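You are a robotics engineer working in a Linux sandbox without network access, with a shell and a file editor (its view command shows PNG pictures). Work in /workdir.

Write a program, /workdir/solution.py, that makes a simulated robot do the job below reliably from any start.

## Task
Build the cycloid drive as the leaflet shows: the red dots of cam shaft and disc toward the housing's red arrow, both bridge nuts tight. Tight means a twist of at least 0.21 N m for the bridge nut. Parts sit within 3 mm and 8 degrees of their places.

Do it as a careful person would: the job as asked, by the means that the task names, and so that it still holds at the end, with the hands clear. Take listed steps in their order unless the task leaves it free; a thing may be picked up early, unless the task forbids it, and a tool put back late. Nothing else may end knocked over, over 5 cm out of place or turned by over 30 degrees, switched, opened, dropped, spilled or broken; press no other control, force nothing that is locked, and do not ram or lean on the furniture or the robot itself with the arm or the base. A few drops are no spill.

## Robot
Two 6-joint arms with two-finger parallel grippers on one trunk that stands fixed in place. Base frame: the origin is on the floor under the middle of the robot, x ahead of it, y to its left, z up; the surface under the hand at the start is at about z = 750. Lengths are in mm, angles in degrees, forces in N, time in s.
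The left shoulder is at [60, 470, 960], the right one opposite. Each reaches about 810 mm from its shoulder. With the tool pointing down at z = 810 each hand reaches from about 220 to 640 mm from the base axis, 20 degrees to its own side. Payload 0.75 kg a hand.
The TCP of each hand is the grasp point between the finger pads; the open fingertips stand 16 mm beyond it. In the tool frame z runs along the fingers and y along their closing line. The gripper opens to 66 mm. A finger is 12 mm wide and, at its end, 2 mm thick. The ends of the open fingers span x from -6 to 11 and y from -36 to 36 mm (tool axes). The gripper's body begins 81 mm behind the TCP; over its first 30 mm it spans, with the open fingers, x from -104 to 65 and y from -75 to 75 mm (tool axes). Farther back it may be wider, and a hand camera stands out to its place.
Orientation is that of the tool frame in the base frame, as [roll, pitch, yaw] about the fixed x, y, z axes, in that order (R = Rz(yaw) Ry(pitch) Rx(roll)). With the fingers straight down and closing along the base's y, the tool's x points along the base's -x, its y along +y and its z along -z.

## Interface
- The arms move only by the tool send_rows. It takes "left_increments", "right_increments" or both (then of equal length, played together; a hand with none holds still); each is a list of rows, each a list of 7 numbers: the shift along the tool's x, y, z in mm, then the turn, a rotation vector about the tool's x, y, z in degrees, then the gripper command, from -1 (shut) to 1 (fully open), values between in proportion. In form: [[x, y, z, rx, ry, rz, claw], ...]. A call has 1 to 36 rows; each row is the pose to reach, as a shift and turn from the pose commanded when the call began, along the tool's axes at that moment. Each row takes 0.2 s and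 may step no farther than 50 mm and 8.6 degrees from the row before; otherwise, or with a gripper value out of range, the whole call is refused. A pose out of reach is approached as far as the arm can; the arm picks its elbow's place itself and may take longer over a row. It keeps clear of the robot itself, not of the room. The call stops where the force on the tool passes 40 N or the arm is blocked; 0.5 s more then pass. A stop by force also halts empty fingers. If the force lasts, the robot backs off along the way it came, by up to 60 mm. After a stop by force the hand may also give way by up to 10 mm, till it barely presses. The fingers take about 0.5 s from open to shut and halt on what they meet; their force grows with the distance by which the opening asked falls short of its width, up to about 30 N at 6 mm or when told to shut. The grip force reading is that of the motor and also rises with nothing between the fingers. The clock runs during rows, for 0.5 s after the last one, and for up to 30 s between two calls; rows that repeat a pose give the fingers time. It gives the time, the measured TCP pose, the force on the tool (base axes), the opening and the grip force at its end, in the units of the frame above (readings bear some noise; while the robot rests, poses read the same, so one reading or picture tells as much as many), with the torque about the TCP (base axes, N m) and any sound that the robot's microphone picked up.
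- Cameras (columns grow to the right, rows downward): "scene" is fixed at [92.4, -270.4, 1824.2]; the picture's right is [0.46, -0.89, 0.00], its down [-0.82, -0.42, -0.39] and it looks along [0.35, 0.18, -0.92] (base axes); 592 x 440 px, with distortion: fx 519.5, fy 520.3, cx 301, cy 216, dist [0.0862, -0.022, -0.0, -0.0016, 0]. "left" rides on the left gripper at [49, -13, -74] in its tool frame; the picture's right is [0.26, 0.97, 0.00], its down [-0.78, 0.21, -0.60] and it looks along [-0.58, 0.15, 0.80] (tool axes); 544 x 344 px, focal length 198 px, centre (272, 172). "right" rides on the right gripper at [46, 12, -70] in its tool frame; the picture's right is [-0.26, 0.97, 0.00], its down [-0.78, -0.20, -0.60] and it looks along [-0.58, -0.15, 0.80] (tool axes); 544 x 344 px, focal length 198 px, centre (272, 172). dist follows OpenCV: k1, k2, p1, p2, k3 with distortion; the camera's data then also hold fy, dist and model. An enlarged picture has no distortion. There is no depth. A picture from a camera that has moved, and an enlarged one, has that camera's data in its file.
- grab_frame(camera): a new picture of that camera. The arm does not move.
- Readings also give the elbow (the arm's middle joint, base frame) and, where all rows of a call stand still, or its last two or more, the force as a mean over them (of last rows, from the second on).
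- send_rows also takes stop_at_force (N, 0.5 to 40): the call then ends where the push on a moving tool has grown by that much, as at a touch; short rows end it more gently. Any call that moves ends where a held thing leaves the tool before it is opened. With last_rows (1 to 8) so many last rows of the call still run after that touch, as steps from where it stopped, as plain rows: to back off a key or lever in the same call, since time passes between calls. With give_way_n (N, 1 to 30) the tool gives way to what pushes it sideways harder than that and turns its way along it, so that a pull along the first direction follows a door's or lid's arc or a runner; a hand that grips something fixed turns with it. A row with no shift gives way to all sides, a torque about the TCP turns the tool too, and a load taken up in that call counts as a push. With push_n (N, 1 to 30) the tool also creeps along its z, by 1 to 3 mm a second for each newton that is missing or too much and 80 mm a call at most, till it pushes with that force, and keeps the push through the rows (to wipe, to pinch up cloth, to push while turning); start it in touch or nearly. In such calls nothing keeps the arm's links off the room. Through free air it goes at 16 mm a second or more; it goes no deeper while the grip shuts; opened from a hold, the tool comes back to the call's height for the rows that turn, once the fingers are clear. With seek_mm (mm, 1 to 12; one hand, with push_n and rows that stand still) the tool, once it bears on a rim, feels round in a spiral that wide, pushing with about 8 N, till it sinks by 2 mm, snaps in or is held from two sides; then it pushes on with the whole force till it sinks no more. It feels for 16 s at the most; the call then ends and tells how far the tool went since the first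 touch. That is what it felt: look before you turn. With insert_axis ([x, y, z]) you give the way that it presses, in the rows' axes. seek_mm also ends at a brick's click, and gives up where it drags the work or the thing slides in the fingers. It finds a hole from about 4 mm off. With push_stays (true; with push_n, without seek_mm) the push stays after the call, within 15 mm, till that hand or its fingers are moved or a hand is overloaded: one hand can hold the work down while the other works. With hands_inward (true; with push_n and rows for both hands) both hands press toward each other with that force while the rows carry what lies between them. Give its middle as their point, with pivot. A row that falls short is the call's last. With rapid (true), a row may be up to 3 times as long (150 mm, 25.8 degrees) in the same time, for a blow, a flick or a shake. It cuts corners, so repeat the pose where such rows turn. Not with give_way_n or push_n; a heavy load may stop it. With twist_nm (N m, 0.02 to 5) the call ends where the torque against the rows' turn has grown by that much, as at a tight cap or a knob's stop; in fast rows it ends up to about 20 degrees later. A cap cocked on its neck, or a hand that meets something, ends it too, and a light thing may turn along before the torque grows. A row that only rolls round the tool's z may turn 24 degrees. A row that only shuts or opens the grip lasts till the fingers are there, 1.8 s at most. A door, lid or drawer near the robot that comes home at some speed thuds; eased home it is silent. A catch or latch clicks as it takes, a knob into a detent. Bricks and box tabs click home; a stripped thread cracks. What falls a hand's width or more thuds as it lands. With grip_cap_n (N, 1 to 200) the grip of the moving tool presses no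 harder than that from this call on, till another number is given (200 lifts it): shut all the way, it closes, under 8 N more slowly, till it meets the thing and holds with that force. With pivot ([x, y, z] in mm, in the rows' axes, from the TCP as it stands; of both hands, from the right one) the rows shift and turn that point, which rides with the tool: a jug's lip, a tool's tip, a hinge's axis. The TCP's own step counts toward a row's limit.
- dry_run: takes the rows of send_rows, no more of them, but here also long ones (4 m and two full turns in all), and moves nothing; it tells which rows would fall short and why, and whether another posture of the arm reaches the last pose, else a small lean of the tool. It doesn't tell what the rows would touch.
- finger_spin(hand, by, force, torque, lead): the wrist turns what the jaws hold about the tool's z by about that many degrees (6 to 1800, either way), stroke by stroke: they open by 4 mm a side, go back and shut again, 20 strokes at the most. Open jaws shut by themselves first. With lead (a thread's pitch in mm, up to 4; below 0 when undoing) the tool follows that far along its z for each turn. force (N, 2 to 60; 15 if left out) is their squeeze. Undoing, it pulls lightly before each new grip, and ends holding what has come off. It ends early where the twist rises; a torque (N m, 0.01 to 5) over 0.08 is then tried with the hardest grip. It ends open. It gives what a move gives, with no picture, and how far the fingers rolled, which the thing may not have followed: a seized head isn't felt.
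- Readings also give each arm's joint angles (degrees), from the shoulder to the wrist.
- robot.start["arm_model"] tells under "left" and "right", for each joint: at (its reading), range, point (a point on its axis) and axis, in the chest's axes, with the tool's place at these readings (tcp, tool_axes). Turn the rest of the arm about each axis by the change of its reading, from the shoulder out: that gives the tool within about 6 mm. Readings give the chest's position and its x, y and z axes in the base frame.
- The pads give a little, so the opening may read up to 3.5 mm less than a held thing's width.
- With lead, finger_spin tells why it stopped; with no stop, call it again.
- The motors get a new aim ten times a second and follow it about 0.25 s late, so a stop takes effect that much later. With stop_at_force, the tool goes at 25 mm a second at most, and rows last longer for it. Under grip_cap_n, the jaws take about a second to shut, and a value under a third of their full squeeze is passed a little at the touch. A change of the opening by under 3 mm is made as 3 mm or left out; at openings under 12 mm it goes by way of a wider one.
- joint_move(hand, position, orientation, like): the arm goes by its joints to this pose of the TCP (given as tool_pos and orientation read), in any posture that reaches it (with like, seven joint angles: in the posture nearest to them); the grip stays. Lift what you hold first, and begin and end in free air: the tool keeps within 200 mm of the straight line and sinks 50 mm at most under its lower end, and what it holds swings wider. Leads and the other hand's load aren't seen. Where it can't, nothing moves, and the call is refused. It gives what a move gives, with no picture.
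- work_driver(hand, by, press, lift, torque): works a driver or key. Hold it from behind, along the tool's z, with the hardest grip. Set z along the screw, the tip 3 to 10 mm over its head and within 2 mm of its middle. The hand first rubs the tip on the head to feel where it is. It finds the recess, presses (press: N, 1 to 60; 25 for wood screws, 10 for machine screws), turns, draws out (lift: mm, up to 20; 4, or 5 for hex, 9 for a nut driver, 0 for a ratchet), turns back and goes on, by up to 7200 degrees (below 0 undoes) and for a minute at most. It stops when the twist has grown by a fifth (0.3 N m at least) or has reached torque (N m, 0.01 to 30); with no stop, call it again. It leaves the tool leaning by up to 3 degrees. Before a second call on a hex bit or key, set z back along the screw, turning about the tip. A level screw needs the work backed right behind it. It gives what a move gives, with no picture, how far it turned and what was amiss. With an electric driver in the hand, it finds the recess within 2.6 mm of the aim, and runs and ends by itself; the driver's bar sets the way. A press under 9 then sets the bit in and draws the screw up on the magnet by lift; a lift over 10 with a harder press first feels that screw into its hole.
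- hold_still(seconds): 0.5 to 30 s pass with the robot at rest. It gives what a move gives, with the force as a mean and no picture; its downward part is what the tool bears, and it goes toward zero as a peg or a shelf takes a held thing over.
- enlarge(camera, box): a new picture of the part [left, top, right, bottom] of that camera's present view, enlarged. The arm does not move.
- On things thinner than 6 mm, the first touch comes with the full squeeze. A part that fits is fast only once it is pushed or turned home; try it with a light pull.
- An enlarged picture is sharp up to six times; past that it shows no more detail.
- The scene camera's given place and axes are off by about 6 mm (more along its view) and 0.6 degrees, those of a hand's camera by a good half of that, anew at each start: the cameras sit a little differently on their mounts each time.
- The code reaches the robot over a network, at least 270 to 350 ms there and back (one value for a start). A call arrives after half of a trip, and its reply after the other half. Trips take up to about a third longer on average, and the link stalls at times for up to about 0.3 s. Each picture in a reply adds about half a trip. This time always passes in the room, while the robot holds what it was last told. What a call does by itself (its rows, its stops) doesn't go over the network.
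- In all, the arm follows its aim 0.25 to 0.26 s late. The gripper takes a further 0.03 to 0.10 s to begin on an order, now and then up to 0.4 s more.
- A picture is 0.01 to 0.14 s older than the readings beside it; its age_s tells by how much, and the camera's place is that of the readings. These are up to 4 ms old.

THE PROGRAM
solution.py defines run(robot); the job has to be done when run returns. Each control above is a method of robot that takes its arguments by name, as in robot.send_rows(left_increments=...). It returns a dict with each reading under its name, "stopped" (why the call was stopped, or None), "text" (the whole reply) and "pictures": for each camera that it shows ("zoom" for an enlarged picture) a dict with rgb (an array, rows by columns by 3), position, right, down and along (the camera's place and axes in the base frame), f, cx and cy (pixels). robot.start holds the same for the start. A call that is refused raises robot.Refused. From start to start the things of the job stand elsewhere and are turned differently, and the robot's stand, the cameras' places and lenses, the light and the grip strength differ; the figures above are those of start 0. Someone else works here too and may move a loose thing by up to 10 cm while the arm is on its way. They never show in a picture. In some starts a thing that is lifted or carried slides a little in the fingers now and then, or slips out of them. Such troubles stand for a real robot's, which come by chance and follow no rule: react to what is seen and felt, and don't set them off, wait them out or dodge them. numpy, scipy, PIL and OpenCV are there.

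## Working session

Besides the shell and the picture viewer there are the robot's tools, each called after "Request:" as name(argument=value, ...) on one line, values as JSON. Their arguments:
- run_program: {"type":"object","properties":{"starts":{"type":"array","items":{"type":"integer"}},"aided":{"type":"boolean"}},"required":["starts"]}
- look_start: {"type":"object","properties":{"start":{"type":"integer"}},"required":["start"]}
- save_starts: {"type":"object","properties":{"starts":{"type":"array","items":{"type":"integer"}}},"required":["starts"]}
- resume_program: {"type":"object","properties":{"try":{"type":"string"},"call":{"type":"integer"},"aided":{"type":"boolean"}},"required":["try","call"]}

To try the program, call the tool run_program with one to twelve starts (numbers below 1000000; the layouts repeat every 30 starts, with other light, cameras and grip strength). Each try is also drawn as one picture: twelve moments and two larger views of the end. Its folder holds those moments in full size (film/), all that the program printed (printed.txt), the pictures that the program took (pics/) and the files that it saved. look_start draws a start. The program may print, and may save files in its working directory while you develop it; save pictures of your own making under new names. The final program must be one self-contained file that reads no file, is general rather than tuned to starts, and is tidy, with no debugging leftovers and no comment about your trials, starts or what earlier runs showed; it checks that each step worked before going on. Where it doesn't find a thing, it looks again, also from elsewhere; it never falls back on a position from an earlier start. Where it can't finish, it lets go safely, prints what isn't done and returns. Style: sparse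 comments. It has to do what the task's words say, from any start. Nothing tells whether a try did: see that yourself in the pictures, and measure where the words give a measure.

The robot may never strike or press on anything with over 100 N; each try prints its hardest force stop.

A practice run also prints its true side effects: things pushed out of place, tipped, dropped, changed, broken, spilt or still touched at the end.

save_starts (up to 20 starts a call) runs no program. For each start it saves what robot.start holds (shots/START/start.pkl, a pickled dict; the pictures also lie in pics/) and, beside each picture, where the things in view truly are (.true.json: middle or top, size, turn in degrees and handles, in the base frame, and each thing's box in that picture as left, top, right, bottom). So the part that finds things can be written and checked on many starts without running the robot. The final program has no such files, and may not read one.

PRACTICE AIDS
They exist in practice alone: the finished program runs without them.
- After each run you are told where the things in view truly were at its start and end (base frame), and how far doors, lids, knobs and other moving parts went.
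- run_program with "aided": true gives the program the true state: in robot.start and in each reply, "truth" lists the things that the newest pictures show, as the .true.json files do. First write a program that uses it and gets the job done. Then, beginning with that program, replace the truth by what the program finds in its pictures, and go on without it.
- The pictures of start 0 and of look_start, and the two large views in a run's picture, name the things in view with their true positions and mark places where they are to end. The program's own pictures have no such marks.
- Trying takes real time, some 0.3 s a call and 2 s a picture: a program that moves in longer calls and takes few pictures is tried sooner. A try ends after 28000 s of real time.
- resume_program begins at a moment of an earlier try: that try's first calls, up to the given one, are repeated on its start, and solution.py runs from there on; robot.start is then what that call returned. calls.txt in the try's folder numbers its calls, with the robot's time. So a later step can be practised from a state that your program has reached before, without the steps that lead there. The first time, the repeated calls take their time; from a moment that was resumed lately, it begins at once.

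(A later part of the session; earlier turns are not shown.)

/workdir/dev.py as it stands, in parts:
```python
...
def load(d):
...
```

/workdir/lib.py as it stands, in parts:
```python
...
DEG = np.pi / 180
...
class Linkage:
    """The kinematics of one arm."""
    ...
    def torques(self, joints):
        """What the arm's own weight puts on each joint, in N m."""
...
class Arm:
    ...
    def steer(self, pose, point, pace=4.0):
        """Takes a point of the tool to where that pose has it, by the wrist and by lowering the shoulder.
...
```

```bash
cd /workdir && cat src/60_bench.py src/70_plan.py
```

```text
# ---------------------------------------------------------------- what is on the table

KIT = {BRIDGE: 1, DISC: 1, FLANGE: 1, NUT: 2, BUSH: 1, STAND: 1, SHAFT: 1, PIN: 9}


class Unfinished(Exception):
    """The job can't go on."""


class Bench:
    """Where everything is, and the looking that it takes to know it.

    Loose things have poses in the room, fitted ones in the housing's frame.
    """

    def __init__(self, robot):
        self.arms = [Arm(robot, "left"), Arm(robot, "right")]
        self.busy = None
        self.housing, self.mats, self.loose, self.fitted = None, [], [], []
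        self.sightings, self.rails, self.extent = [], [], None

    def assembly(self, pose=None, without=None):
        pose = self.housing.pose if pose is None else pose
        return [Thing(part.kind, pose @ part.pose) for part in self.fitted if part is not without]

    def things(self, without=None):
        fixed = [self.housing] + self.assembly(without=without) if self.housing else []
        return fixed + [thing for thing in self.loose if thing is not without]

    def bodies(self, without=None):
        return [thing.body for thing in self.things(without)]

    def ground(self):
        return Terrain([thing.body for thing in self.mats + [self.housing]])

    def terrain(self, without=None):
        if self.extent is None:
            return Terrain([], 505)
        corners = np.concatenate([self.extent] + [thing.corners for thing in self.mats + self.things()])
        low, high = self.extent = np.array([corners.min(0), corners.max(0)])
        bodies = [mat.body for mat in self.mats] + self.rails + self.bodies(without)
        return Terrain(bodies, high[0] + 15, (low[1] - 90, high[1] + 90))

    def nearest(self, point):
        return min(self.arms, key=lambda arm: norm(point - arm.linkage.shoulder))

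    def rest_joints(self, arm):
        return arm.joints_for(compose(pointing_down(0.0, 0.0), np.array([320, 480 * arm.sign, 985])))

    def use(self, arm):
        """Makes way for this arm by parking the other."""
        if self.busy not in (None, arm):
            travel(self.busy, self.terrain(), self.rest_joints(self.busy))
        self.busy = arm

    def look(self, arm, point, distance, bearing, slant, reach):
        """A view of what is within reach of the point. The bearing counts from the arm's own direction."""
        self.use(arm)
        if not arm.load:
            arm.set_opening(FULL_OPENING)
        terrain, way = self.terrain(), slanted(heading(point - arm.linkage.shoulder) + bearing * DEG, slant * DEG)
        joints = viewpoint(arm, terrain, point, distance, way)
        if joints is None:
            return None
        travel(arm, terrain, joints)
        return arm.picture(box_around(point, reach))

    def sweep(self, area, bearings):
        """Views that together show the area once from each bearing."""
        views, points = [], ground_points(*area, 20) + Z * MAT_HEIGHT
        owners = np.array([self.nearest(point).sign for point in points])
        for arm in sorted(self.arms, key=lambda other: other is not self.busy):
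            for bearing in bearings:
                left = points[owners == arm.sign]
                while len(left):
                    near = np.linalg.norm(left[:, None] - left, axis=2) < 100
                    if near.sum(1).max() < 6:
                        break
                    gain = near @ near.sum(1) ** -1.0 - np.linalg.norm(left - arm.tool[:3, 3], axis=1) / 2000
                    centre = left[near[gain.argmax()]].mean(0)
                    view = self.look(arm, centre, 260, bearing, 25, 85)
                    done = np.linalg.norm(left - centre, axis=1) <= np.linalg.norm(left - centre, axis=1).min() + 30
                    if view:
                        views.append(view)
                        done |= view.shows(left, border=25) & view.shows(left + Z * 40, border=15)
                    left = left[~done]
        return views

    def calibrate_camera(self, arm):
        for point in (320, 480), (380, 400), (300, 300):
            self.look(arm, np.array([point[0], point[1] * arm.sign, TABLE]), 300, 0, 10, 200)
            arm.open_to(40)
            fit = search_fingers(arm.picture(carry(arm.tool, box_around(np.zeros(3), 34, -12, TIP))))
            if fit and fit.score > 0.45:
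                self.sightings.append(Sighting(fit, None, (0.3, 0.2 * DEG)))
                adjust(self.sightings)
                return

    def find_housing(self):
        points = ground_points(*WORKSPACE + 60, 120) + Z * PLATE
        for point in sorted(points, key=lambda p: norm(p - [370, -70, TABLE])):
            view = self.look(self.nearest(point), point, 290, 0, 10, 110)
            fit = view and search_housing(view, point, 130)
            if fit and fit.score > 0.55 and fit.share > 0.4:
                self.housing = Thing(HOUSING, standing([*fit.pose[:2, 3], TABLE], yaw_of(fit.pose)))
                self.sightings.append(Sighting(fit, self.housing, (0.5, 0.15 * DEG)))
                adjust(self.sightings)
                return
        raise Unfinished("the housing was not found")

    def calibrate_arm(self, arm):
        """Learns the arm's errors from views of the housing from all around."""
        count = 0
        for bearing, slant, distance in ((0, 20, 240), (70, 30, 190), (140, 25, 190), (-140, 25, 190),
                                         (-70, 40, 190), (0, 50, 200), (0, 5, 160)):
            centre = self.housing.pose[:3, 3] + Z * PLATE
            view = self.look(arm, centre, distance, bearing, slant, 65 if count else 90)
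            fit = view and search_housing(view, centre, 60 if count < 3 else 24)
            if fit and fit.score > 0.55 and fit.share > 0.4:
                self.sightings.append(Sighting(fit, self.housing, (0.5, 0.15 * DEG)))
                adjust(self.sightings)
                count += 1
        return count >= 4

    def survey(self):
        for arm in self.arms:
            arm.jump(self.rest_joints(arm))
        for arm in self.arms:
            self.calibrate_camera(arm)
        self.find_housing()
        for arm in self.arms[::-1]:
            if not self.calibrate_arm(arm):
                self.find_housing()
                self.calibrate_arm(arm)
        views = self.sweep(WORKSPACE, (50, -50))
        self.mats = search_mats(views)
        for mat in self.mats:
            for view in views:
                if view.shows(carry(mat.pose, mat.shape.points)).mean() > 0.15:
                    sharpen(mat, view, [self.housing.body], 5, (1.5, 0.3 * DEG))
            mat.pose = standing([*mat.pose[:2, 3], TABLE], yaw_of(mat.pose))
        for kind in KIT:
            self.collect(kind, views, WORKSPACE, TABLE + MAT_HEIGHT + 1)
        self.extent = self.housing.corners

    def missing(self, kind):
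        held = [arm.load for arm in self.arms if arm.load]
        return KIT[kind] - sum(thing.kind is kind for thing in self.loose + self.fitted + held)

    def collect(self, kind, views, area, ceiling):
        """Adds the missing parts of a kind that these views show, with a closer look where in doubt."""
        ground, count = self.ground(), self.missing(kind)
        for thing in search_parts(kind, count, views, ground, self.things(), area, ceiling)[:count + 2]:
            plain = thing.score > 0.62 and ground.height(thing.middle) <= TABLE + MAT_HEIGHT + 1
            if self.missing(kind) and thing.score > 0.38 and (plain or self.study(thing)):
                settle(thing, ground)
                self.loose.append(thing)

    def study(self, thing):
        """Looks closely from two sides, and tells whether the thing is there."""
        arm, others, kind = self.nearest(thing.middle), self.bodies(thing), thing.kind
        views = []
        for bearing in (60, -60, 0, 130):
            view = len(views) < 2 and self.look(arm, thing.middle, 170, bearing, 30, kind.span / 2 + 8)
            if view and view.shows(thing.corners, others).mean() > 0.6:
                views.append(view)
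        if not views or scrutinise(thing, views, others) < 0.48:
            return False
        settle(thing, self.ground())
        if kind is FLANGE:
            views = [self.look(arm, thing.pose[:3, 3] + Z * 15, 220, bearing, 62, 42) for bearing in (-45, 0, 45)]
            align_flange(thing, [view for view in views if view], others)
        return True

    def search(self, kind, point):
        """Looks for a missing part around the point, and then everywhere."""
        around = np.array([np.maximum(point[:2] - 135, WORKSPACE[0] - 30), np.minimum(point[:2] + 135, WORKSPACE[1] + 70)])
        count = self.missing(kind)
        for area, bearings in ((around, (45, -45)), (WORKSPACE + [[0], [50]], (100, 0)), (WORKSPACE, (-100, 30))):
            self.collect(kind, self.sweep(area, bearings), area, TABLE + PLATE + 1)
            if self.missing(kind) < count:
                return
        raise Unfinished(f"a {kind.name} was not found")

    def free_spots(self, thing):
        """Level places with room to put the thing down, well within the part of the table that is in use."""
        terrain, room = self.terrain(thing), int(thing.kind.span / 2 + 18)
        corners = np.concatenate([other.corners[:, :2] for other in self.mats + [self.housing]])
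        planes, points = ConvexHull(corners).equations, ground_points(*WORKSPACE, 10)
        points[:, 2] = terrain.height(points)
        rim = points[:, None] + polar(room - 6, np.arange(12) * np.pi / 6)
        points = points[((points[:, :2] @ planes[:, :2].T + planes[:, 2]).max(1) < -15)
                        & (terrain.height(points, room) - terrain.height(rim).min(1) < 1)
                        & (points[:, 2] < TABLE + MAT_HEIGHT + 1)]
        spots = []
        while len(points) and len(spots) < 24:
            spots.append(points[np.linalg.norm(points - self.housing.pose[:3, 3], axis=1).argmin()])
            points = points[np.linalg.norm(points - spots[-1], axis=1) > 45]
        return spots


# ---------------------------------------------------------------- choosing grips

TILTS = np.array([0, 7, -7, 14, -14, 21, -21, 30, -30, 38, -38, 45, -45, 52, -52, 70, -70, 90, -90]) * DEG
SPINS = np.arange(24) * 15 * DEG
SNUG, ROOMY = 7.0, 16.0


def holds(kind, phase=0.0):
    """Tool poses in the part's frame that hold it, by tilt and spin."""
    tilts = TILTS[np.abs(TILTS) < (91 if kind.rolls else 31) * DEG, None]
    axes = pointing_down(phase + SPINS, tilts)
    pad = np.zeros((len(tilts), 1, 3, 1))
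    pad[..., 0, 0] = 0.5 if kind is NUT else PAD_X
    pad[..., 2, 0] = TIP - np.interp(np.abs(tilts), (45 * DEG, 90 * DEG), (0.7, 3.5))
    return compose(axes, Z * kind.level - (axes @ pad)[..., 0])


def tilt_of(holds):
    return np.arccos(np.clip(-holds[..., 2, 2], -1, 1))


def strain(arm, terrain, tools, width, rise):
    """How ill each tool pose suits the arm and the room; infinite where it can't be taken from rise above."""
    joints = arm.joints_for(tools)
    leeway = np.minimum(arm.leeway(joints), arm.leeway(arm.joints_for(shift(Z * rise) @ tools)) + 3 * DEG)
    cost, good = np.full(leeway.shape, np.inf), (leeway > 0) & (tilt_of(tools) < 56 * DEG)
    tools, joints, leeway = tools[good], joints[good], leeway[good]
    snug, roomy, body = (terrain.headroom(tools, points, margin) for points, margin in (
        (finger_points(width + SNUG), 1), (finger_points(width + ROOMY), 4), (BODY_POINTS, 12)))
    cost[good] = (np.where((snug > 0.3) & (body > 4), 0, np.inf) + 3 * (roomy < 0.3) + 2 * (body < 14)
                  + 2 * np.maximum(1 - leeway / (8 * DEG), 0) + (tilt_of(tools) / (35 * DEG)) ** 2
                  + np.abs(joints[:, 3]) / (90 * DEG) + np.abs(joints[:, 5]) / (240 * DEG))
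    return cost


class Seat:
    """A part's final pose in the housing's frame, and the heights above it at which the part meets others."""

    def __init__(self, position, yaw, gates):
        self.pose, self.gates = standing(position + Z * PLATE, yaw), gates


class Plan:
    """The least strain with which each grip brings a part to a seat, by way of stops where it is put down."""

    def __init__(self, bench, thing, seats, detours):
        self.bench, self.kind, self.terrain = bench, thing.kind, bench.terrain(thing)
        kind, up = thing.kind, thing.pose[2, :3]
        self.holds = holds(kind, heading(up) if kind is SHAFT and norm(up[:2]) > 0.5 else 0.0)
        self.rise, self.housing = seats[0].gates[0] + 14, bench.housing.pose
        stops = [(self.housing @ seat.pose, 0, seat) for seat in seats]
        if detours:
            spots = bench.free_spots(thing)
            stops += [(shift(spot), 25 if kind is SHAFT else 4, None) for spot in spots]
            if kind.rolls and abs(up[2]) < 0.7:
                flat = turn(Y * np.pi / 2) @ shift(-kind.middle)
                flat = shift(-Z * carry(flat, kind.corners)[:, 2].min()) @ flat
                stops += [(standing(spot, yaw) @ flat, 8, None) for spot in spots[::3] for yaw in SPINS[::3]]
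        nodes = []
        for pose, fee, seat in stops:
            table = self.table(self.terrain, pose, self.rise if seat else 20)
            for k, spin in enumerate(SPINS):
                wrong = abs(wrap(spin, kind.period)) if kind.period else 0
                value = np.inf if not seat else 0 if wrong < DEG else 3 + wrong if kind is SHAFT else np.inf
                if not seat or value < np.inf:
                    nodes.append((pose @ turn(Z * spin), np.roll(table, -k, -1), fee, value, seat))
        self.poses, costs, self.fees, self.values, self.seats = (np.array(column) for column in zip(*nodes))
        self.seated = np.array([seat is not None for seat in self.seats])
        awkward = self.seated[:, None, None, None] * (tilt_of(self.holds) / kind.slant) ** 2
        for _ in range(3 if detours else 1):
            self.onward = (costs + awkward + (self.fees + self.values)[:, None, None, None]).min(0)
            self.values = np.where(self.seated, self.values, (costs + self.onward).min((1, 2, 3)))

    def table(self, terrain, pose, rise):
        cost = np.array([strain(arm, terrain, pose @ self.holds, self.kind.width, rise) for arm in self.bench.arms])
        if self.kind is BRIDGE:
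            cost[..., np.abs(np.cos(SPINS)) > 0.01] = np.inf
        return cost

    def best_grip(self, thing):
        """The cost, the arm and the hold for picking the thing up, and the thing's pose with the end up that suits."""
        terrain, poses, options = self.bench.terrain(thing), [thing.pose], []
        if self.kind.reversible:
            poses.append(thing.pose @ shift(2 * self.kind.middle) @ turn(X * np.pi))
        for pose in poses:
            if self.kind.reversible and abs(pose[2, 2]) < 0.7:
                pose = pose @ turn(Z * heading(pose[2, :3]))
            cost = self.table(terrain, pose, 20) + self.onward
            side, *hold = np.unravel_index(cost.argmin(), cost.shape)
            options.append((cost.min(), self.bench.arms[side], self.holds[tuple(hold)], pose))
        return min(options, key=lambda item: item[0])

    def best_stop(self, arm):
        """Where to take what the arm holds: a pose, and its seat if it is one."""
        hold = inverse(arm.load.pose)
        cost = self.fees + self.values + self.seated * (tilt_of(hold) / self.kind.slant) ** 2
        for which, rise in ((self.seated, self.rise), (~self.seated, 20)):
            cost[which] += strain(arm, self.terrain, self.poses[which] @ hold, self.kind.width, rise)
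        best = cost.argmin()
        return (self.poses[best], self.seats[best]) if cost[best] < np.inf else (None, None)
```

```bash
cd /workdir && cat src/80_job.py; cat trace.py t4.py t5.py build.py
```

```text
# ---------------------------------------------------------------- handling parts

STUD = 45.35
RETRIES = np.r_[np.zeros((2, 3)), polar(1.0, np.arange(6) * 120 * DEG + np.repeat([0, 60 * DEG], 3))]


class Slipped(Exception):
    """The part is no longer held as it was."""


class Fitter:
    def __init__(self, robot):
        self.robot, self.bench = robot, Bench(robot)
        self.last_seen = {}

    def descend(self, arm, pose, point, rises):
        """Lowers a point of the tool to these heights above where the pose has it."""
        arm.go([raised(arm, pose, rises[0])], 12)
        for rise in rises[1:]:
            miss = arm.steer(shift(Z * rise) @ pose, point)
        return miss

    def grip(self, arm, thing, hold):
        """Shuts the fingers on the thing where a last look shows it. Gives its pose, or None."""
        bench, kind = self.bench, thing.kind
        bench.use(arm)
        tool, pad = thing.pose @ hold, carry(inverse(hold), Z * kind.level)
        roomy = bench.terrain(thing).headroom(tool, finger_points(kind.width + ROOMY), 3) > 0.3
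        arm.set_opening(kind.width + (ROOMY if roomy else SNUG))
        over = thing.corners[:, 2].max() - carry(tool, finger_points(kind.width))[:, 2].min()
        travel(arm, bench.terrain(), raised(arm, tool, over + 20))
        seen = Thing(kind, thing.pose, np.array([4, 4, 1.5]), np.array([1.5, 1.5, 3]) * DEG)
        fit = sharpen(seen, arm.picture(box_around(thing.middle, kind.span / 2 + 9)), bench.bodies(thing), 9)
        if fit.score < 0.42 or norm(seen.middle - thing.middle) > 9:
            return None
        tool = seen.pose @ hold
        miss = self.descend(arm, tool, pad, (max(over + 3, 14), 6, 1))
        if norm(miss) > 1.0:
            arm.steer(tool, pad)
        arm.open_to(0)
        if not kind.width - 4.5 < arm.opening < kind.width + 2.5:
            self.release(arm, kind.width + ROOMY)
            return None
        return seen.pose

    def release(self, arm, opening):
        arm.open_to(opening)
        arm.load = None
        arm.go([raised(arm, arm.tool, 15), raised(arm, arm.tool, 42)], (8, 20))

    def pick(self, arm, thing, hold):
        pose = self.grip(arm, thing, hold)
        self.bench.loose.remove(thing)
        self.last_seen[thing.kind] = thing.middle
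        if pose is not None:
            arm.load = Thing(thing.kind, inverse(arm.tool) @ pose)
            arm.load.pose = shift(-Y * carry(arm.load.pose, Z * thing.kind.level)) @ arm.load.pose
            if thing.kind is BRIDGE:
                self.bench.rails.append((Shape().slab(32, 60, -RAILS, 0), thing.pose))

    def inspect(self, arm):
        """Measures how the part lies between the fingers."""
        load, kind = arm.load, arm.load.kind
        if arm.opening < kind.width - 4.5:
            raise Slipped
        view = arm.picture(carry(arm.tool, box_around(load.middle, min(kind.span / 2, 45) + 2, -12, 12))).seen_from(arm.mount)
        for reach, pitches in ((4, (0,)), (10, (0, -10, 10, -20, 20))):
            load.doubt(np.array([reach / 2, 0.4, reach / 2]), np.array([1.5, reach, 2]) * DEG)
            if sharpen(load, view, (), reach, turns=np.outer(pitches, Y * DEG), least=0.48).score > 0.48:
                return
        raise Slipped

    def sight_housing(self, arm, reach=60, without=None):
        """The housing's pose as the arm's camera sees it from where it is."""
        bench = self.bench
        view = arm.picture(box_around(bench.housing.pose[:3, 3] + Z * PLATE, reach))
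        others = [part.body for part in bench.assembly(without=without)]
        if arm.load:
            others.append((arm.load.shape, arm.tool @ arm.load.pose))
        seen = Thing(HOUSING, bench.housing.pose, np.array([3, 3, 0.8]), np.array([0.3, 0.3, 1.5]) * DEG)
        if sharpen(seen, view, others, 7, least=0.5).score <= 0.5:
            raise Unfinished("the housing is not where it was")
        bench.housing.pose = standing([*seen.pose[:2, 3], TABLE], yaw_of(seen.pose))
        return seen.pose

    def set_down(self, arm, pose):
        bench, load = self.bench, arm.load
        thing = Thing(load.kind, pose)
        settle(thing, bench.ground())
        travel(arm, bench.terrain(), raised(arm, thing.pose @ inverse(load.pose), 25))
        self.inspect(arm)
        self.descend(arm, thing.pose @ inverse(load.pose), load.pose[:3, 3], (12, 4, 0, -2.5))
        thing.pose = arm.tool @ load.pose
        self.release(arm, load.kind.width + 22)
        settle(thing, bench.ground())
        bench.loose.append(thing)

    def height(self, arm, target):
        return (arm.tool @ arm.load.pose)[2, 3] - target[2, 3]

    def enter(self, arm, target, gate, depth):
        """Brings the held part through a gate above the target. Tells whether it went in."""
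        tool, foot = target @ inverse(arm.load.pose), arm.load.pose[:3, 3]
        miss = self.descend(arm, tool, foot, (gate + 13, gate + 7, gate + 4))
        for rise in (3.3, 2.6, 2.0):
            if norm(miss[:2]) > 0.3:
                miss = arm.steer(shift(Z * (gate + rise)) @ tool, foot)
        arm.steer(shift(Z * (gate - depth - 2)) @ tool, foot, 2.0)
        if self.height(arm, target) > gate - depth:
            self.wiggle(arm)
        return self.height(arm, target) < gate - depth

    def wiggle(self, arm):
        """Circles the fingertips a little, pressing a little more."""
        angle = np.arange(1, 25) * np.pi / 4
        size = np.sin(angle / 6) * DEG
        circle = np.zeros((24, 6))
        circle[:, 1] = np.minimum(angle, 6) * 0.04 * DEG
        circle[:, 3], circle[:, 4], circle[:, 5] = 0.8 * size * np.cos(angle), 0.8 * size * np.sin(angle), 2 * size * np.sin(angle / 2)
        arm.send(list(arm.aim + circle))

    def insert(self, arm, pose, seat):
        """Takes the held part down into its seat, where it is to have this pose in the housing's frame."""
        bench, load = self.bench, arm.load
        for offset in RETRIES:
            tool = bench.housing.pose @ pose @ inverse(load.pose)
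            over = 25 - min(0, bench.terrain().headroom(tool, load.corners, 6))
            travel(arm, bench.terrain(), raised(arm, tool, max(over, seat.gates[0] + 25)))
            self.inspect(arm)
            target = self.sight_housing(arm, 60 if load.kind.radius < 20 else 90) @ shift(offset) @ pose
            tool = target @ inverse(load.pose)
            if strain(arm, bench.terrain(), tool[None], load.kind.width, seat.gates[0] + 14)[0] == np.inf:
                return None
            if all(self.enter(arm, target, gate, 2.5) for gate in seat.gates):
                rises = np.arange(self.height(arm, target), 0, -6)[:0:-1][::-1]
                arm.go([raised(arm, tool, rise) for rise in [*rises, -2]], 3, onward=True)
                return target
        raise Unfinished(f"the {load.kind.name} does not go in")

    def measure(self, arm, part, housing=None):
        """Corrects a fitted part's pose by a look from where the arm is, and tells whether it is there."""
        bench = self.bench
        housing = self.sight_housing(arm, 70) if housing is None else housing
        seen = Thing(part.kind, housing @ part.pose, 1.5, np.array([2, 2, 6]) * DEG)
        others = [(HOUSING.shape, housing)] + [other.body for other in bench.assembly(housing, part)]
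        fit = sharpen(seen, arm.picture(box_around(seen.middle, part.kind.span / 2 + 5)), others, 3)
        part.pose = inverse(housing) @ seen.pose
        return fit.score > 0.42

    def choose(self, kind, seats):
        """Picks up the part of this kind that is easiest to bring to a seat, and gives the plan for it."""
        bench = self.bench
        if bench.missing(kind):
            bench.search(kind, self.last_seen.get(kind, bench.housing.middle))
        things = [thing for thing in bench.loose if thing.kind is kind]
        if kind is not PIN:
            for thing in things:
                if not bench.study(thing):
                    bench.loose.remove(thing)
                    self.last_seen[kind] = thing.middle
                    return None
        for detours in (False, True):
            plan = Plan(bench, min(things, key=lambda thing: abs(thing.pose[2, 2])), seats, detours)
            cost, arm, hold, pose, thing = min(((*plan.best_grip(t), t) for t in things), key=lambda item: item[0])
            if cost < 7:
                break
        if cost == np.inf:
            raise Unfinished(f"no grip suits a {kind.name}")
        thing.pose = pose
        self.pick(arm, thing, hold)
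        return plan

    def install(self, kind, seats):
        """Brings a part of this kind to one of the seats, and gives that seat."""
        bench, plan = self.bench, None
        for _ in range(12):
            try:
                if not bench.busy.load:
                    plan = self.choose(kind, seats)
                arm = bench.busy
                if not arm.load:
                    continue
                pose, seat = plan.best_stop(arm)
                if pose is None:
                    raise Unfinished(f"the {kind.name} can't be put anywhere")
                if seat is None:
                    self.set_down(arm, pose)
                    continue
                part = Thing(kind, inverse(plan.housing) @ pose)
                target = self.insert(arm, part.pose, seat)
                if target is None:
                    continue
                if kind is NUT:
                    return seat
                self.release(arm, kind.width + SNUG + 2)
                bench.fitted.append(part)
                there = self.measure(arm, part, target @ inverse(part.pose) if kind is PIN else None)
                if there and norm(part.pose[:3, 3] - seat.pose[:3, 3]) < 2.5 and lean(part.pose) < 6 * DEG:
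                    return seat
                bench.fitted.remove(part)
                self.last_seen[kind] = target[:3, 3]
            except (Stopped, Slipped):
                arm = bench.busy
                if arm.load and arm.opening < kind.width - 4.5:
                    self.last_seen[kind], arm.load = arm.tool[:3, 3], None
        raise Unfinished(f"a {kind.name} could not be fitted")

    def twist(self, part, angle):
        """Turns a fitted part about its axis, as far toward that angle as one grip allows."""
        bench, options = self.bench, []
        thing = Thing(part.kind, bench.housing.pose @ part.pose)
        bench.fitted.remove(part)
        turns = np.array([turn(Z * spin) for spin in np.linspace(0, angle, int(abs(angle) / (10 * DEG)) + 2)])
        grips, terrain = holds(part.kind), bench.terrain()
        for arm in bench.arms:
            cost = strain(arm, terrain, thing.pose @ turns[:, None, None] @ grips, part.kind.width, 30)
            cost = np.maximum.accumulate(cost) + (tilt_of(grips) / part.kind.slant) ** 2 + (arm is not bench.busy)
            cost = (cost + np.linspace(12, 0, len(turns))[:, None, None])[1:]
            last, *hold = np.unravel_index(cost.argmin(), cost.shape)
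            options.append((cost.min(), arm, grips[tuple(hold)], turns[1:last + 2]))
        cost, arm, hold, turns = min(options, key=lambda item: item[0])
        try:
            bench.loose.append(thing)
            pose = self.grip(arm, thing, hold) if cost < np.inf else None
            if pose is not None:
                arm.go(arm.joints_for(pose @ turns @ inverse(pose) @ arm.tool), 12, onward=True)
                part.pose = part.pose @ turns[-1]
                self.release(arm, part.kind.width + SNUG + 2)
        finally:
            bench.loose.remove(thing)
            bench.fitted.append(part)
        self.measure(arm, part)

    def point_shaft(self):
        shaft = next(part for part in self.bench.fitted if part.kind is SHAFT)
        for _ in range(6):
            if abs(yaw_of(shaft.pose)) < 3 * DEG:
                return
            self.twist(shaft, -yaw_of(shaft.pose))
        raise Unfinished("the cam's dot does not point to the arrow")

    def fit_pins(self):
        seats = [Seat(hole - 8 * Z, 0, (8,)) for hole in RING]
        while seats:
            seats.remove(self.install(PIN, seats))

    def fit_shaft(self):
        self.install(SHAFT, [Seat(-8.9 * Z, 0, (8.9,))])
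        self.point_shaft()

    def fit_bush(self):
        self.install(BUSH, [Seat(ECCENTRIC * X, 0, (46.7, 19.8))])

    def fit_disc(self):
        self.install(DISC, [Seat(ECCENTRIC * X, 0, (19.2,))])

    def fit_flange(self):
        self.install(FLANGE, [Seat(2.7 * Z, 0, (26.7,))])

    def fit_bridge(self):
        self.install(BRIDGE, [Seat(26.3 * Z, 0, (STUD - 26.3,))])

# ======== development harness ========
import sys, os, pickle, time, traceback
sys.path.insert(0,'/workdir')
np.set_printoptions(precision=2,suppress=True,linewidth=220)
LOG=open('trace.txt','w'); NOW=[0.0,0]; NK=[0]; TRUTH=[None]; KEEP=[False]
U=np.r_[1,1,1,DEG,DEG,DEG]
def say(*a): print(f'{NOW[0]:6.0f} #{NOW[1]}',*a,file=LOG,flush=True)
class Rec2:
    def __init__(s,robot): s._r=robot; s.start=robot.start; s.Refused=robot.Refused
    def __getattr__(s,name):
        def f(**kw):
            NOW[1]+=1
            r=getattr(s._r,name)(**kw); NOW[0]=r.get('time_s',NOW[0])
            if r.get('stopped'): say('STOPPED',name,r['stopped'],'|',r['text'][:300].replace('\n',' '))
            return r
        return f
def keep(view,items,name):
    im=np.clip(255*(view.rgb/230.)**.7,0,255).astype(np.uint8)
    for sh,T,oth in items:
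        P,_,_=view.contour(sh,T,oth)
        for u in view.project(P): cv2.circle(im,tuple(int(round(a*16)) for a in u),8,(0,255,0),-1,cv2.LINE_AA,4)
    cv2.imwrite(f'k{NK[0]:03d}_{name}.jpg',im[...,::-1]); NK[0]+=1
_sharpen=sharpen
def sharpen(thing,view,others=(),*a,**k):
    was=thing.pose; f=_sharpen(thing,view,others,*a,**k); who=sys._getframe(1).f_code.co_name
    if who not in('search_parts','scrutinise','survey','<listcomp>'):
        say(f'  see {who} {thing.kind.name} k{NK[0]} sc {f.score:.2f} sh {f.share:.2f} d',gap(was,thing.pose)/U); keep(view,[(thing.shape,f.pose,others)],who)
    return f
_scr=scrutinise
def scrutinise(thing,views,others):
    was=thing.pose; s=_scr(thing,views,others); say(f'  study {thing.kind.name} k{NK[0]} n{len(views)} sc {s:.2f}',thing.middle,'lean',round(lean(thing.pose)/DEG,1),'d',gap(was,thing.pose)/U)
    for v in views: keep(v,[(thing.shape,_sharpen(Thing(thing.kind,thing.pose,1.5,.2*DEG),v,others).pose,others)],'study')
    return s
_af=align_flange
def align_flange(fl,views,others):
    t=_af(fl,views,others); say('  flange yaw',round(yaw_of(fl.pose)/DEG,1),f'k{NK[0]}',np.round(t[::6]),t.max().round())
    for v in views:
        p=_sharpen(Thing(FLANGE,fl.pose,2,.2*DEG),v,others).pose; keep(v,[(flange_pins(),p,[(Shape().rod(36,17.3,22.3),p)])],'flange')
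def wrapm(cls,name,fmt):
    f=getattr(cls,name)
    def g(*a,**k):
        try: r=f(*a,**k)
        except Exception as e: say(' ',name,'raised',repr(e)); raise
        say(' ',name,*fmt(r,*a,**k)); return r
    setattr(cls,name,g)
def st(a): return f"F{np.array(a.reply[a.side+'_ft_force']).round()} op{a.opening}"
def off(a,target):
    p=inverse(target)@a.tool@a.load.pose; return np.r_[(a.tool@a.load.pose)[:3,3]-target[:3,3],lean(p)/DEG,yaw_of(p)/DEG]
wrapm(Arm,'steer',lambda r,a,*x,**k:(r,st(a)))
wrapm(Fitter,'enter',lambda r,s,a,t,g,d:(r,g,off(a,t)))
wrapm(Fitter,'wiggle',lambda r,s,a:(st(a),))
wrapm(Fitter,'insert',lambda r,s,a,p,seat:(None if r is None else off(a,r),st(a)))
wrapm(Fitter,'grip',lambda r,s,a,t,h:(a.side,t.kind.name,t.middle.round(),'lean',round(lean(t.pose)/DEG),'tilt',round(float(tilt_of(h))/DEG),None if r is None else gap(a.tool,r@h)/U,st(a)))
wrapm(Fitter,'inspect',lambda r,s,a:(carry(a.load.pose,Z*a.load.kind.level),a.load.pose[:3,2]))
wrapm(Fitter,'set_down',lambda r,s,a,p:(p[:3,3],round(lean(p)/DEG)))
wrapm(Fitter,'measure',lambda r,s,a,p,h=None:(r,p.kind.name,p.pose[:3,3]-Z*PLATE,'lean',round(lean(p.pose)/DEG,1),'yaw',round(yaw_of(p.pose)/DEG,1)))
wrapm(Fitter,'twist',lambda r,s,p,an:(round(an/DEG),))
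wrapm(Fitter,'install',lambda r,s,k,seats:('DONE',k.name,f'cpu {time.process_time():.0f}'))
wrapm(Bench,'sweep',lambda r,*a:(len(r),'views'))
wrapm(Bench,'search',lambda r,s,k,p:(k.name,p))
wrapm(Bench,'calibrate_arm',lambda r,s,a:(a.side,r,len(s.sightings),a.errors[:6]/DEG))
wrapm(Bench,'collect',lambda r,s,k,*a:(k.name,[(*t.middle.round().astype(int).tolist(),round(lean(t.pose)/DEG),round(float(getattr(t,'score',0)),2)) for t in s.loose if t.kind is k]))
KINDS={k.name:k for k in (HOUSING,MAT,STAND,PIN,SHAFT,BUSH,DISC,FLANGE,BRIDGE,NUT)}
def dump(f,name):
    b=f.bench; P=lambda L:[(t.kind.name,t.pose) for t in L]
    pickle.dump(dict(call=NOW[1],housing=b.housing.pose,mats=P(b.mats),loose=P(b.loose),fitted=P(b.fitted),extent=b.extent,busy=b.busy.side,rails=[p for _,p in b.rails],
        arms={a.side:dict(errors=a.errors,aim=a.aim,ways=a.ways,claw=a.claw,given_mount=a.given_mount,joints=a.joints,load=a.load and (a.load.kind.name,a.load.pose),wide=(a.wide.focal,a.wide.centre)) for a in b.arms}),open(f'state_{name}.pkl','wb'))
    say('STATE',name)
def restore(b,path):
    d=pickle.load(open(path,'rb')); T=lambda L:[Thing(KINDS[n],p) for n,p in L]
    b.housing=Thing(HOUSING,d['housing']); b.mats=T(d['mats']); b.loose=T(d['loose']); b.fitted=T(d['fitted']); b.extent=d['extent']; b.rails=[(Shape().slab(32,60,-RAILS,0),p) for p in d['rails']]
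    for a in b.arms:
        e=dict(d['arms'][a.side]); w=e.pop('wide'); a.wide=View(Image(np.zeros((344,544,3),np.uint8)),*w,np.eye(4)); a.__dict__.update(e); a.load=a.load and Thing(KINDS[a.load[0]],a.load[1])
        if a.side==d['busy']: b.busy=a
    return d
def run(robot):
    f=Fitter(Rec2(robot))
    try:
        f.bench.survey(); dump(f,'survey')
        for name in ('pins','shaft','bush','disc','flange','bridge'):
            getattr(f,'fit_'+name)(); dump(f,name)
        a=f.bench.busy; travel(a,f.bench.terrain(),f.bench.rest_joints(a))
    except Exception:
        say(traceback.format_exc()); print('FAILED',traceback.format_exc()[-200:])
def run(robot):
    a=Arm(robot,'left'); b=Arm(robot,'right'); rng=np.random.default_rng(int(a.joints[0]*1e4)%1000); R=[]
    P=lambda arm,x,y,z,yaw=0.,t=0.:compose(pointing_down(yaw,t),np.array([x,y,z]))
    b.jump(b.joints_for(P(b,320,-480,985.))); a.jump(a.joints_for(P(a,320,300,950.)))
    for n in range(10):
        r=rng.uniform(350,570); h=rng.uniform(-1.1,-.6); T=P(a,60+r*np.cos(h),470+r*np.sin(h),865.,h+rng.uniform(-1.5,1.5))
        a.go([a.joints_for(shift(Z*70)@T)]); a.go([a.joints_for(shift(Z*25)@T)],20); a.go([a.joints_for(shift(Z*13)@T)],12)
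        rec=[('go',a.aim,a.joints,a.ways)]
        if n%2: a.send([a.aim]*4); rec.append(('hold',a.aim,a.joints,a.ways))
        for rise in (7,4,3,2,1,-4,-9):
            m=a.steer(shift(Z*rise)@T,TIP*Z); rec.append((rise,a.aim,a.joints,a.ways,m))
            if n%2: a.send([a.aim]*4); rec.append(('hold',a.aim,a.joints,a.ways,carry(shift(Z*rise)@T,TIP*Z)-carry(a.tool,TIP*Z)))
        R.append((r,rec))
    pickle.dump(R,open('steer.pkl','wb'))
import glob,sys
s=''.join(open(f).read() for f in sorted(glob.glob('/workdir/src/*.py')))
open('/workdir/lib.py','w').write(s)
if sys.argv[1:]!=['-']:
    open('/workdir/solution.py','w').write(s+''.join(open(f).read() for f in sys.argv[1:]))
```

```bash
cd /workdir && python3 build.py - && cat > an4.py <<'E'
from lib import *
import pickle
np.set_printoptions(precision=2,suppress=True,linewidth=220)
R=pickle.load(open('runs/014_start18/steer.pkl','rb'))
L=Linkage((60,470,960))
for r,rec in R[:6]:
    print('r',round(r),'torq',L.torques(rec[0][2]),'ways',rec[0][3])
    a0,j0=rec[0][1],rec[0][2]
    for e in rec:
        print(f'  {str(e[0]):5}','daim',(e[1]-a0)[[0,1,2,3,4,5]]/DEG,'dj',(e[2]-j0)/DEG,'miss',e[4] if len(e)>4 else (e[2]-e[1])/DEG)
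E
python3 an4.py
```

```text
r 431 torq [0.   6.83 3.32 0.06 0.03 0.  ] ways [ 1.  1.  1. -1. -1.  1.]
  go    daim [0. 0. 0. 0. 0. 0.] dj [0. 0. 0. 0. 0. 0.] miss [-0.15  0.15 -0.    0.25  0.17 -0.13]
  7     daim [ 0.    0.91  0.   -0.02 -0.31 -0.32] dj [-0.04  0.87  0.25  0.03 -0.58 -0.36] miss [ 0.4  -0.31  0.83]
  4     daim [ 0.    1.2   0.    0.3  -0.58  0.14] dj [ 0.02  1.37  0.21 -0.01 -0.64  0.22] miss [ 0.36 -0.89  1.42]
  3     daim [ 0.    1.2   0.   -0.02 -0.83 -0.36] dj [ 0.02  1.41  0.33 -0.09 -0.92 -0.04] miss [ 0.46 -0.55  1.22]
  2     daim [ 0.    1.2   0.    0.27 -1.02 -0.34] dj [ 0.02  1.42  0.34 -0.09 -0.93 -0.14] miss [ 0.46 -0.55  0.32]
  1     daim [ 0.    1.29  0.    0.3  -1.25  0.04] dj [ 0.    1.43  0.32  0.14 -1.17 -0.06] miss [-0.62 -0.02 -0.68]
  -4    daim [ 0.    2.04  0.   -0.13 -1.55  0.04] dj [-0.02  2.    0.33  0.03 -1.8  -0.03] miss [-0.81  1.21 -1.28]
  -9    daim [ 0.    2.87  0.01 -0.13 -1.61 -0.28] dj [ 0.06  2.92  0.33 -0.43 -1.9  -0.13] miss [0.79 0.51 0.6 ]
r 494 torq [ 0.    8.02  3.51 -0.07  0.01 -0.  ] ways [ 1.  1.  1. -1. -1.  1.]
  go    daim [0. 0. 0. 0. 0. 0.] dj [0. 0. 0. 0. 0. 0.] miss [-0.25  0.23 -0.01  0.18  0.37 -0.24]
  hold  daim [0. 0. 0. 0. 0. 0.] dj [ 0.    0.05 -0.01  0.01  0.06 -0.  ] miss [-0.25  0.28 -0.02  0.2   0.43 -0.24]
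  7     daim [ 0.    0.76  0.    0.48 -0.5  -0.39] dj [ 0.18  0.84  0.4   0.37 -0.77 -0.36] miss [-0.84 -2.16  2.2 ]
  hold  daim [ 0.    0.76  0.    0.48 -0.5  -0.39] dj [ 0.21  0.84  0.44  0.37 -0.82 -0.33] miss [-0.95 -2.36  2.4 ]
  4     daim [ 0.    0.83  0.   -0.42 -0.86  0.45] dj [ 0.22  1.09  0.35 -0.57 -0.78  0.42] miss [ 1.57 -0.35  1.1 ]
  hold  daim [ 0.    0.83  0.   -0.42 -0.86  0.45] dj [ 0.22  1.06  0.43 -0.58 -0.92  0.43] miss [ 1.45 -0.23  1.2 ]
  3     daim [ 0.    0.83  0.    0.12 -1.15  0.03] dj [ 0.26  1.08  0.49 -0.24 -1.74  0.44] miss [-1.44  0.87  0.71]
  hold  daim [ 0.    0.83  0.    0.12 -1.15  0.03] dj [ 0.25  1.14  0.44 -0.22 -1.66  0.43] miss [-1.32  0.74  1.01]
  2     daim [ 0.    0.83  0.   -0.29 -0.43 -0.07] dj [ 0.18  1.13  0.48 -0.25 -0.99 -0.13] miss [ 1.   -0.89  0.1 ]
  hold  daim [ 0.    0.83  0.   -0.29 -0.43 -0.07] dj [ 0.23  1.13  0.5  -0.36 -1.   -0.05] miss [ 1.02 -0.98  0.2 ]
  1     daim [ 0.    0.92  0.    0.01 -1.2   0.53] dj [ 0.2   1.16  0.53 -0.31 -1.56  0.61] miss [-0.17  0.52 -0.4 ]
  hold  daim [ 0.    0.92  0.    0.01 -1.2   0.53] dj [ 0.2   1.18  0.54 -0.31 -1.59  0.61] miss [-0.17  0.52 -0.2 ]
  -4    daim [ 0.    1.52  0.    0.07 -1.37 -0.11] dj [ 0.18  1.71  0.36 -0.06 -1.66 -0.01] miss [-0.87  0.32 -1.5 ]
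  hold  daim [ 0.    1.52  0.    0.07 -1.37 -0.11] dj [ 0.18  1.73  0.37 -0.06 -1.69 -0.01] miss [-0.87  0.32 -1.3 ]
  -9    daim [ 0.    2.25  0.   -0.33 -1.54  0.35] dj [ 0.2   2.04  0.56 -0.38 -2.15  0.54] miss [-0.21  0.97 -2.71]
  hold  daim [ 0.    2.25  0.   -0.33 -1.54  0.35] dj [ 0.19  2.25  0.57 -0.35 -2.18  0.52] miss [ 0.02  0.63 -0.81]
r 537 torq [ 0.    8.87  3.64  0.07  0.01 -0.  ] ways [ 1.  1.  1. -1. -1.  1.]
  go    daim [0. 0. 0. 0. 0. 0.] dj [0. 0. 0. 0. 0. 0.] miss [-0.16  0.45  0.15  0.14  0.28 -0.11]
  7     daim [ 0.    0.5   0.    0.39 -0.51 -0.34] dj [ 0.11  0.41  0.12  0.19 -0.89 -0.23] miss [-1.58 -0.37 -0.27]
  4     daim [ 0.    0.84  0.   -0.22 -0.07  0.24] dj [ 0.1   0.8   0.3  -0.21 -0.63  0.25] miss [ 1.46 -0.73  1.31]
  3     daim [ 0.    0.84  0.    0.13 -0.84 -0.19] dj [ 0.08  0.81  0.47  0.08 -1.16 -0.14] miss [ 0.04 -0.73  1.32]
  2     daim [ 0.    0.84  0.   -0.28 -0.97  0.25] dj [ 0.08  0.92  0.32  0.05 -1.03 -0.03] miss [ 0.06 -0.64  0.62]
  1     daim [ 0.    0.88  0.   -0.4  -1.11  0.33] dj [ 0.07  0.95  0.31 -0.52 -1.27  0.6 ] miss [ 0.71  1.61 -0.18]
  -4    daim [ 0.    1.43  0.    0.33 -1.27 -0.5 ] dj [ 0.1   1.32  0.38 -0.02 -1.6  -0.09] miss [-0.75  0.09 -1.38]
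  -9    daim [ 0.    2.11  0.   -0.04 -1.47 -0.07] dj [ 0.08  1.85  0.52 -0.12 -1.88 -0.18] miss [ 0.15  0.05 -0.7 ]
r 472 torq [0.   7.64 3.45 0.06 0.02 0.  ] ways [-1.  1.  1.  1. -1. -1.]
  go    daim [0. 0. 0. 0. 0. 0.] dj [0. 0. 0. 0. 0. 0.] miss [ 0.12  0.44 -0.36 -0.19  0.47  0.33]
  hold  daim [0. 0. 0. 0. 0. 0.] dj [ 0.01 -0.01  0.1  -0.   -0.09  0.01] miss [ 0.13  0.43 -0.26 -0.19  0.38  0.34]
  7     daim [ 0.    0.76  0.    0.06 -0.16 -0.18] dj [ 0.01  0.82  0.22  0.07 -0.41 -0.32] miss [ 0.15 -0.18  1.12]
  hold  daim [ 0.    0.76  0.    0.06 -0.16 -0.18] dj [-0.02  0.84  0.27  0.17 -0.45 -0.49] miss [ 0.13 -0.4   1.52]
  4     daim [ 0.    0.94  0.   -0.25 -0.35  0.34] dj [-0.02  1.03  0.33  0.1  -0.42 -0.16] miss [ 0.9  -0.84  0.41]
  hold  daim [ 0.    0.94  0.   -0.25 -0.35  0.34] dj [-0.02  1.04  0.34  0.1  -0.43 -0.16] miss [ 0.9  -0.84  0.51]
  3     daim [ 0.    0.99  0.   -0.24 -0.7   0.02] dj [-0.01  1.02  0.47  0.07 -0.86 -0.14] miss [ 0.34 -0.17  0.01]
  hold  daim [ 0.    0.99  0.   -0.24 -0.7   0.02] dj [-0.    1.08  0.43  0.05 -0.79 -0.12] miss [ 0.47 -0.28  0.31]
  2     daim [ 0.    1.08  0.    0.06 -0.89 -0.06] dj [-0.02  1.19  0.45  0.07 -1.01 -0.15] miss [0.14 0.13 0.31]
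  hold  daim [ 0.    1.08  0.    0.06 -0.89 -0.06] dj [-0.03  1.22  0.44  0.07 -1.03 -0.15] miss [0.14 0.23 0.51]
  1     daim [ 0.    1.14  0.    0.14 -0.9  -0.15] dj [-0.05  1.29  0.4   0.12 -1.26 -0.2 ] miss [-0.5   0.96 -0.09]
  hold  daim [ 0.    1.14  0.    0.14 -0.9  -0.15] dj [-0.05  1.3   0.47  0.12 -1.34 -0.2 ] miss [-0.4   0.86  0.31]
  -4    daim [ 0.    1.71  0.    0.23 -0.95 -0.24] dj [-0.06  1.63  0.99  0.32 -1.64 -0.29] miss [ 0.95 -1.47  0.49]
  hold  daim [ 0.    1.71  0.    0.23 -0.95 -0.24] dj [-0.05  1.73  0.92  0.27 -1.46 -0.26] miss [ 1.3  -1.7   0.88]
  -9    daim [ 0.    2.2   0.   -0.1  -1.78 -0.27] dj [-0.07  2.12  0.94  0.26 -1.88 -0.78] miss [ 1.   -1.09 -0.72]
  hold  daim [ 0.    2.2   0.   -0.1  -1.78 -0.27] dj [-0.09  2.17  0.85  0.26 -1.84 -0.79] miss [ 0.9  -0.79 -0.72]
r 455 torq [0.   7.32 3.41 0.05 0.05 0.  ] ways [ 1.  1.  1. -1. -1.  1.]
  go    daim [0. 0. 0. 0. 0. 0.] dj [0. 0. 0. 0. 0. 0.] miss [-0.29  0.22  0.22  0.24  0.05 -0.34]
  7     daim [ 0.    0.7   0.    0.56 -0.45 -0.38] dj [ 0.25  0.93  0.04  0.44 -0.37  0.26] miss [-1.39 -2.27  2.05]
  4     daim [ 0.    0.81  0.   -0.43 -0.77  0.01] dj [ 0.29  0.92  0.09 -0.44 -0.55  0.28] miss [ 0.46 -0.31 -0.84]
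  3     daim [ 0.    1.04  0.   -0.11 -1.03  0.2 ] dj [ 0.29  1.12  0.15 -0.44 -0.82  0.28] miss [ 0.36 -0.11  0.05]
  2     daim [ 0.    1.16  0.   -0.05 -1.17  0.38] dj [ 0.22  1.2   0.13 -0.23 -1.24  0.43] miss [-0.74  1.04 -0.44]
  1     daim [ 0.    1.35  0.   -0.04 -0.57  0.03] dj [ 0.26  1.38  0.12 -0.28 -1.05  0.49] miss [-0.28  0.18 -0.05]
  -4    daim [ 0.    1.98  0.   -0.34 -1.16 -0.04] dj [ 0.27  2.    0.14 -0.32 -1.05  0.21] miss [ 0.52 -0.85 -0.07]
  -9    daim [ 0.    2.61  0.01 -0.36 -1.76  0.44] dj [ 0.23  2.59  0.17 -0.46 -1.53  0.63] miss [ 0.97 -0.05 -0.18]
r 525 torq [0.   8.63 3.62 0.06 0.03 0.  ] ways [ 1.  1.  1. -1. -1.  1.]
  go    daim [0. 0. 0. 0. 0. 0.] dj [0. 0. 0. 0. 0. 0.] miss [-0.22  0.13  0.52  0.18  0.02 -0.2 ]
  hold  daim [0. 0. 0. 0. 0. 0.] dj [ 0.01 -0.07  0.22  0.   -0.15  0.01] miss [-0.21  0.06  0.74  0.18 -0.13 -0.19]
  7     daim [ 0.    0.56  0.    0.47 -0.77 -0.35] dj [ 0.16  0.73  0.24  0.06 -0.84 -0.06] miss [-0.11 -1.14  2.27]
  hold  daim [ 0.    0.56  0.    0.47 -0.77 -0.35] dj [ 0.17  0.79  0.22  0.06 -0.87 -0.04] miss [-0.31 -1.14  2.67]
  4     daim [ 0.    0.59  0.   -0.06 -0.97  0.16] dj [ 0.16  0.87  0.12 -0.25 -1.2   0.03] miss [-0.3   0.88 -0.02]
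  hold  daim [ 0.    0.59  0.   -0.06 -0.97  0.16] dj [ 0.17  0.91  0.12 -0.25 -1.23  0.04] miss [-0.4   0.88  0.28]
  3     daim [ 0.    0.67  0.    0.27 -0.42  0.31] dj [ 0.14  0.92  0.14 -0.04 -0.96  0.25] miss [-0.1  -0.32 -0.53]
  hold  daim [ 0.    0.67  0.    0.27 -0.42  0.31] dj [ 0.16  0.96  0.12 -0.08 -0.9   0.28] miss [ 0.03 -0.53 -0.23]
  2     daim [ 0.    0.81  0.   -0.08 -0.94 -0.06] dj [ 0.16  1.03  0.15 -0.21 -0.94  0.32] miss [ 0.46 -0.32 -0.43]
  hold  daim [ 0.    0.81  0.   -0.08 -0.94 -0.06] dj [ 0.16  1.07  0.1  -0.21 -0.93  0.32] miss [ 0.36 -0.22 -0.33]
  1     daim [ 0.    0.95  0.    0.22 -1.12 -0.2 ] dj [ 0.19  1.11  0.07 -0.21 -0.94  0.35] miss [ 0.06 -0.32 -1.13]
  hold  daim [ 0.    0.95  0.    0.22 -1.12 -0.2 ] dj [ 0.2   1.13  0.06 -0.21 -0.95  0.36] miss [-0.03 -0.32 -0.93]
  -4    daim [ 0.    1.6   0.   -0.1  -1.51 -0.31] dj [ 0.2   1.53  0.09 -0.33 -1.64  0.2 ] miss [-0.75  1.25 -2.13]
  hold  daim [ 0.    1.6   0.   -0.1  -1.51 -0.31] dj [ 0.21  1.51  0.21 -0.33 -1.74  0.2 ] miss [-0.65  1.05 -1.73]
  -9    daim [ 0.    2.33  0.    0.2  -1.57  0.01] dj [ 0.18  2.52  0.14 -0.09 -1.62  0.21] miss [ 0.18 -1.01  2.14]
  hold  daim [ 0.    2.33  0.    0.2  -1.57  0.01] dj [ 0.19  2.54  0.12 -0.09 -1.62  0.22] miss [ 0.08 -1.01  2.24]
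```

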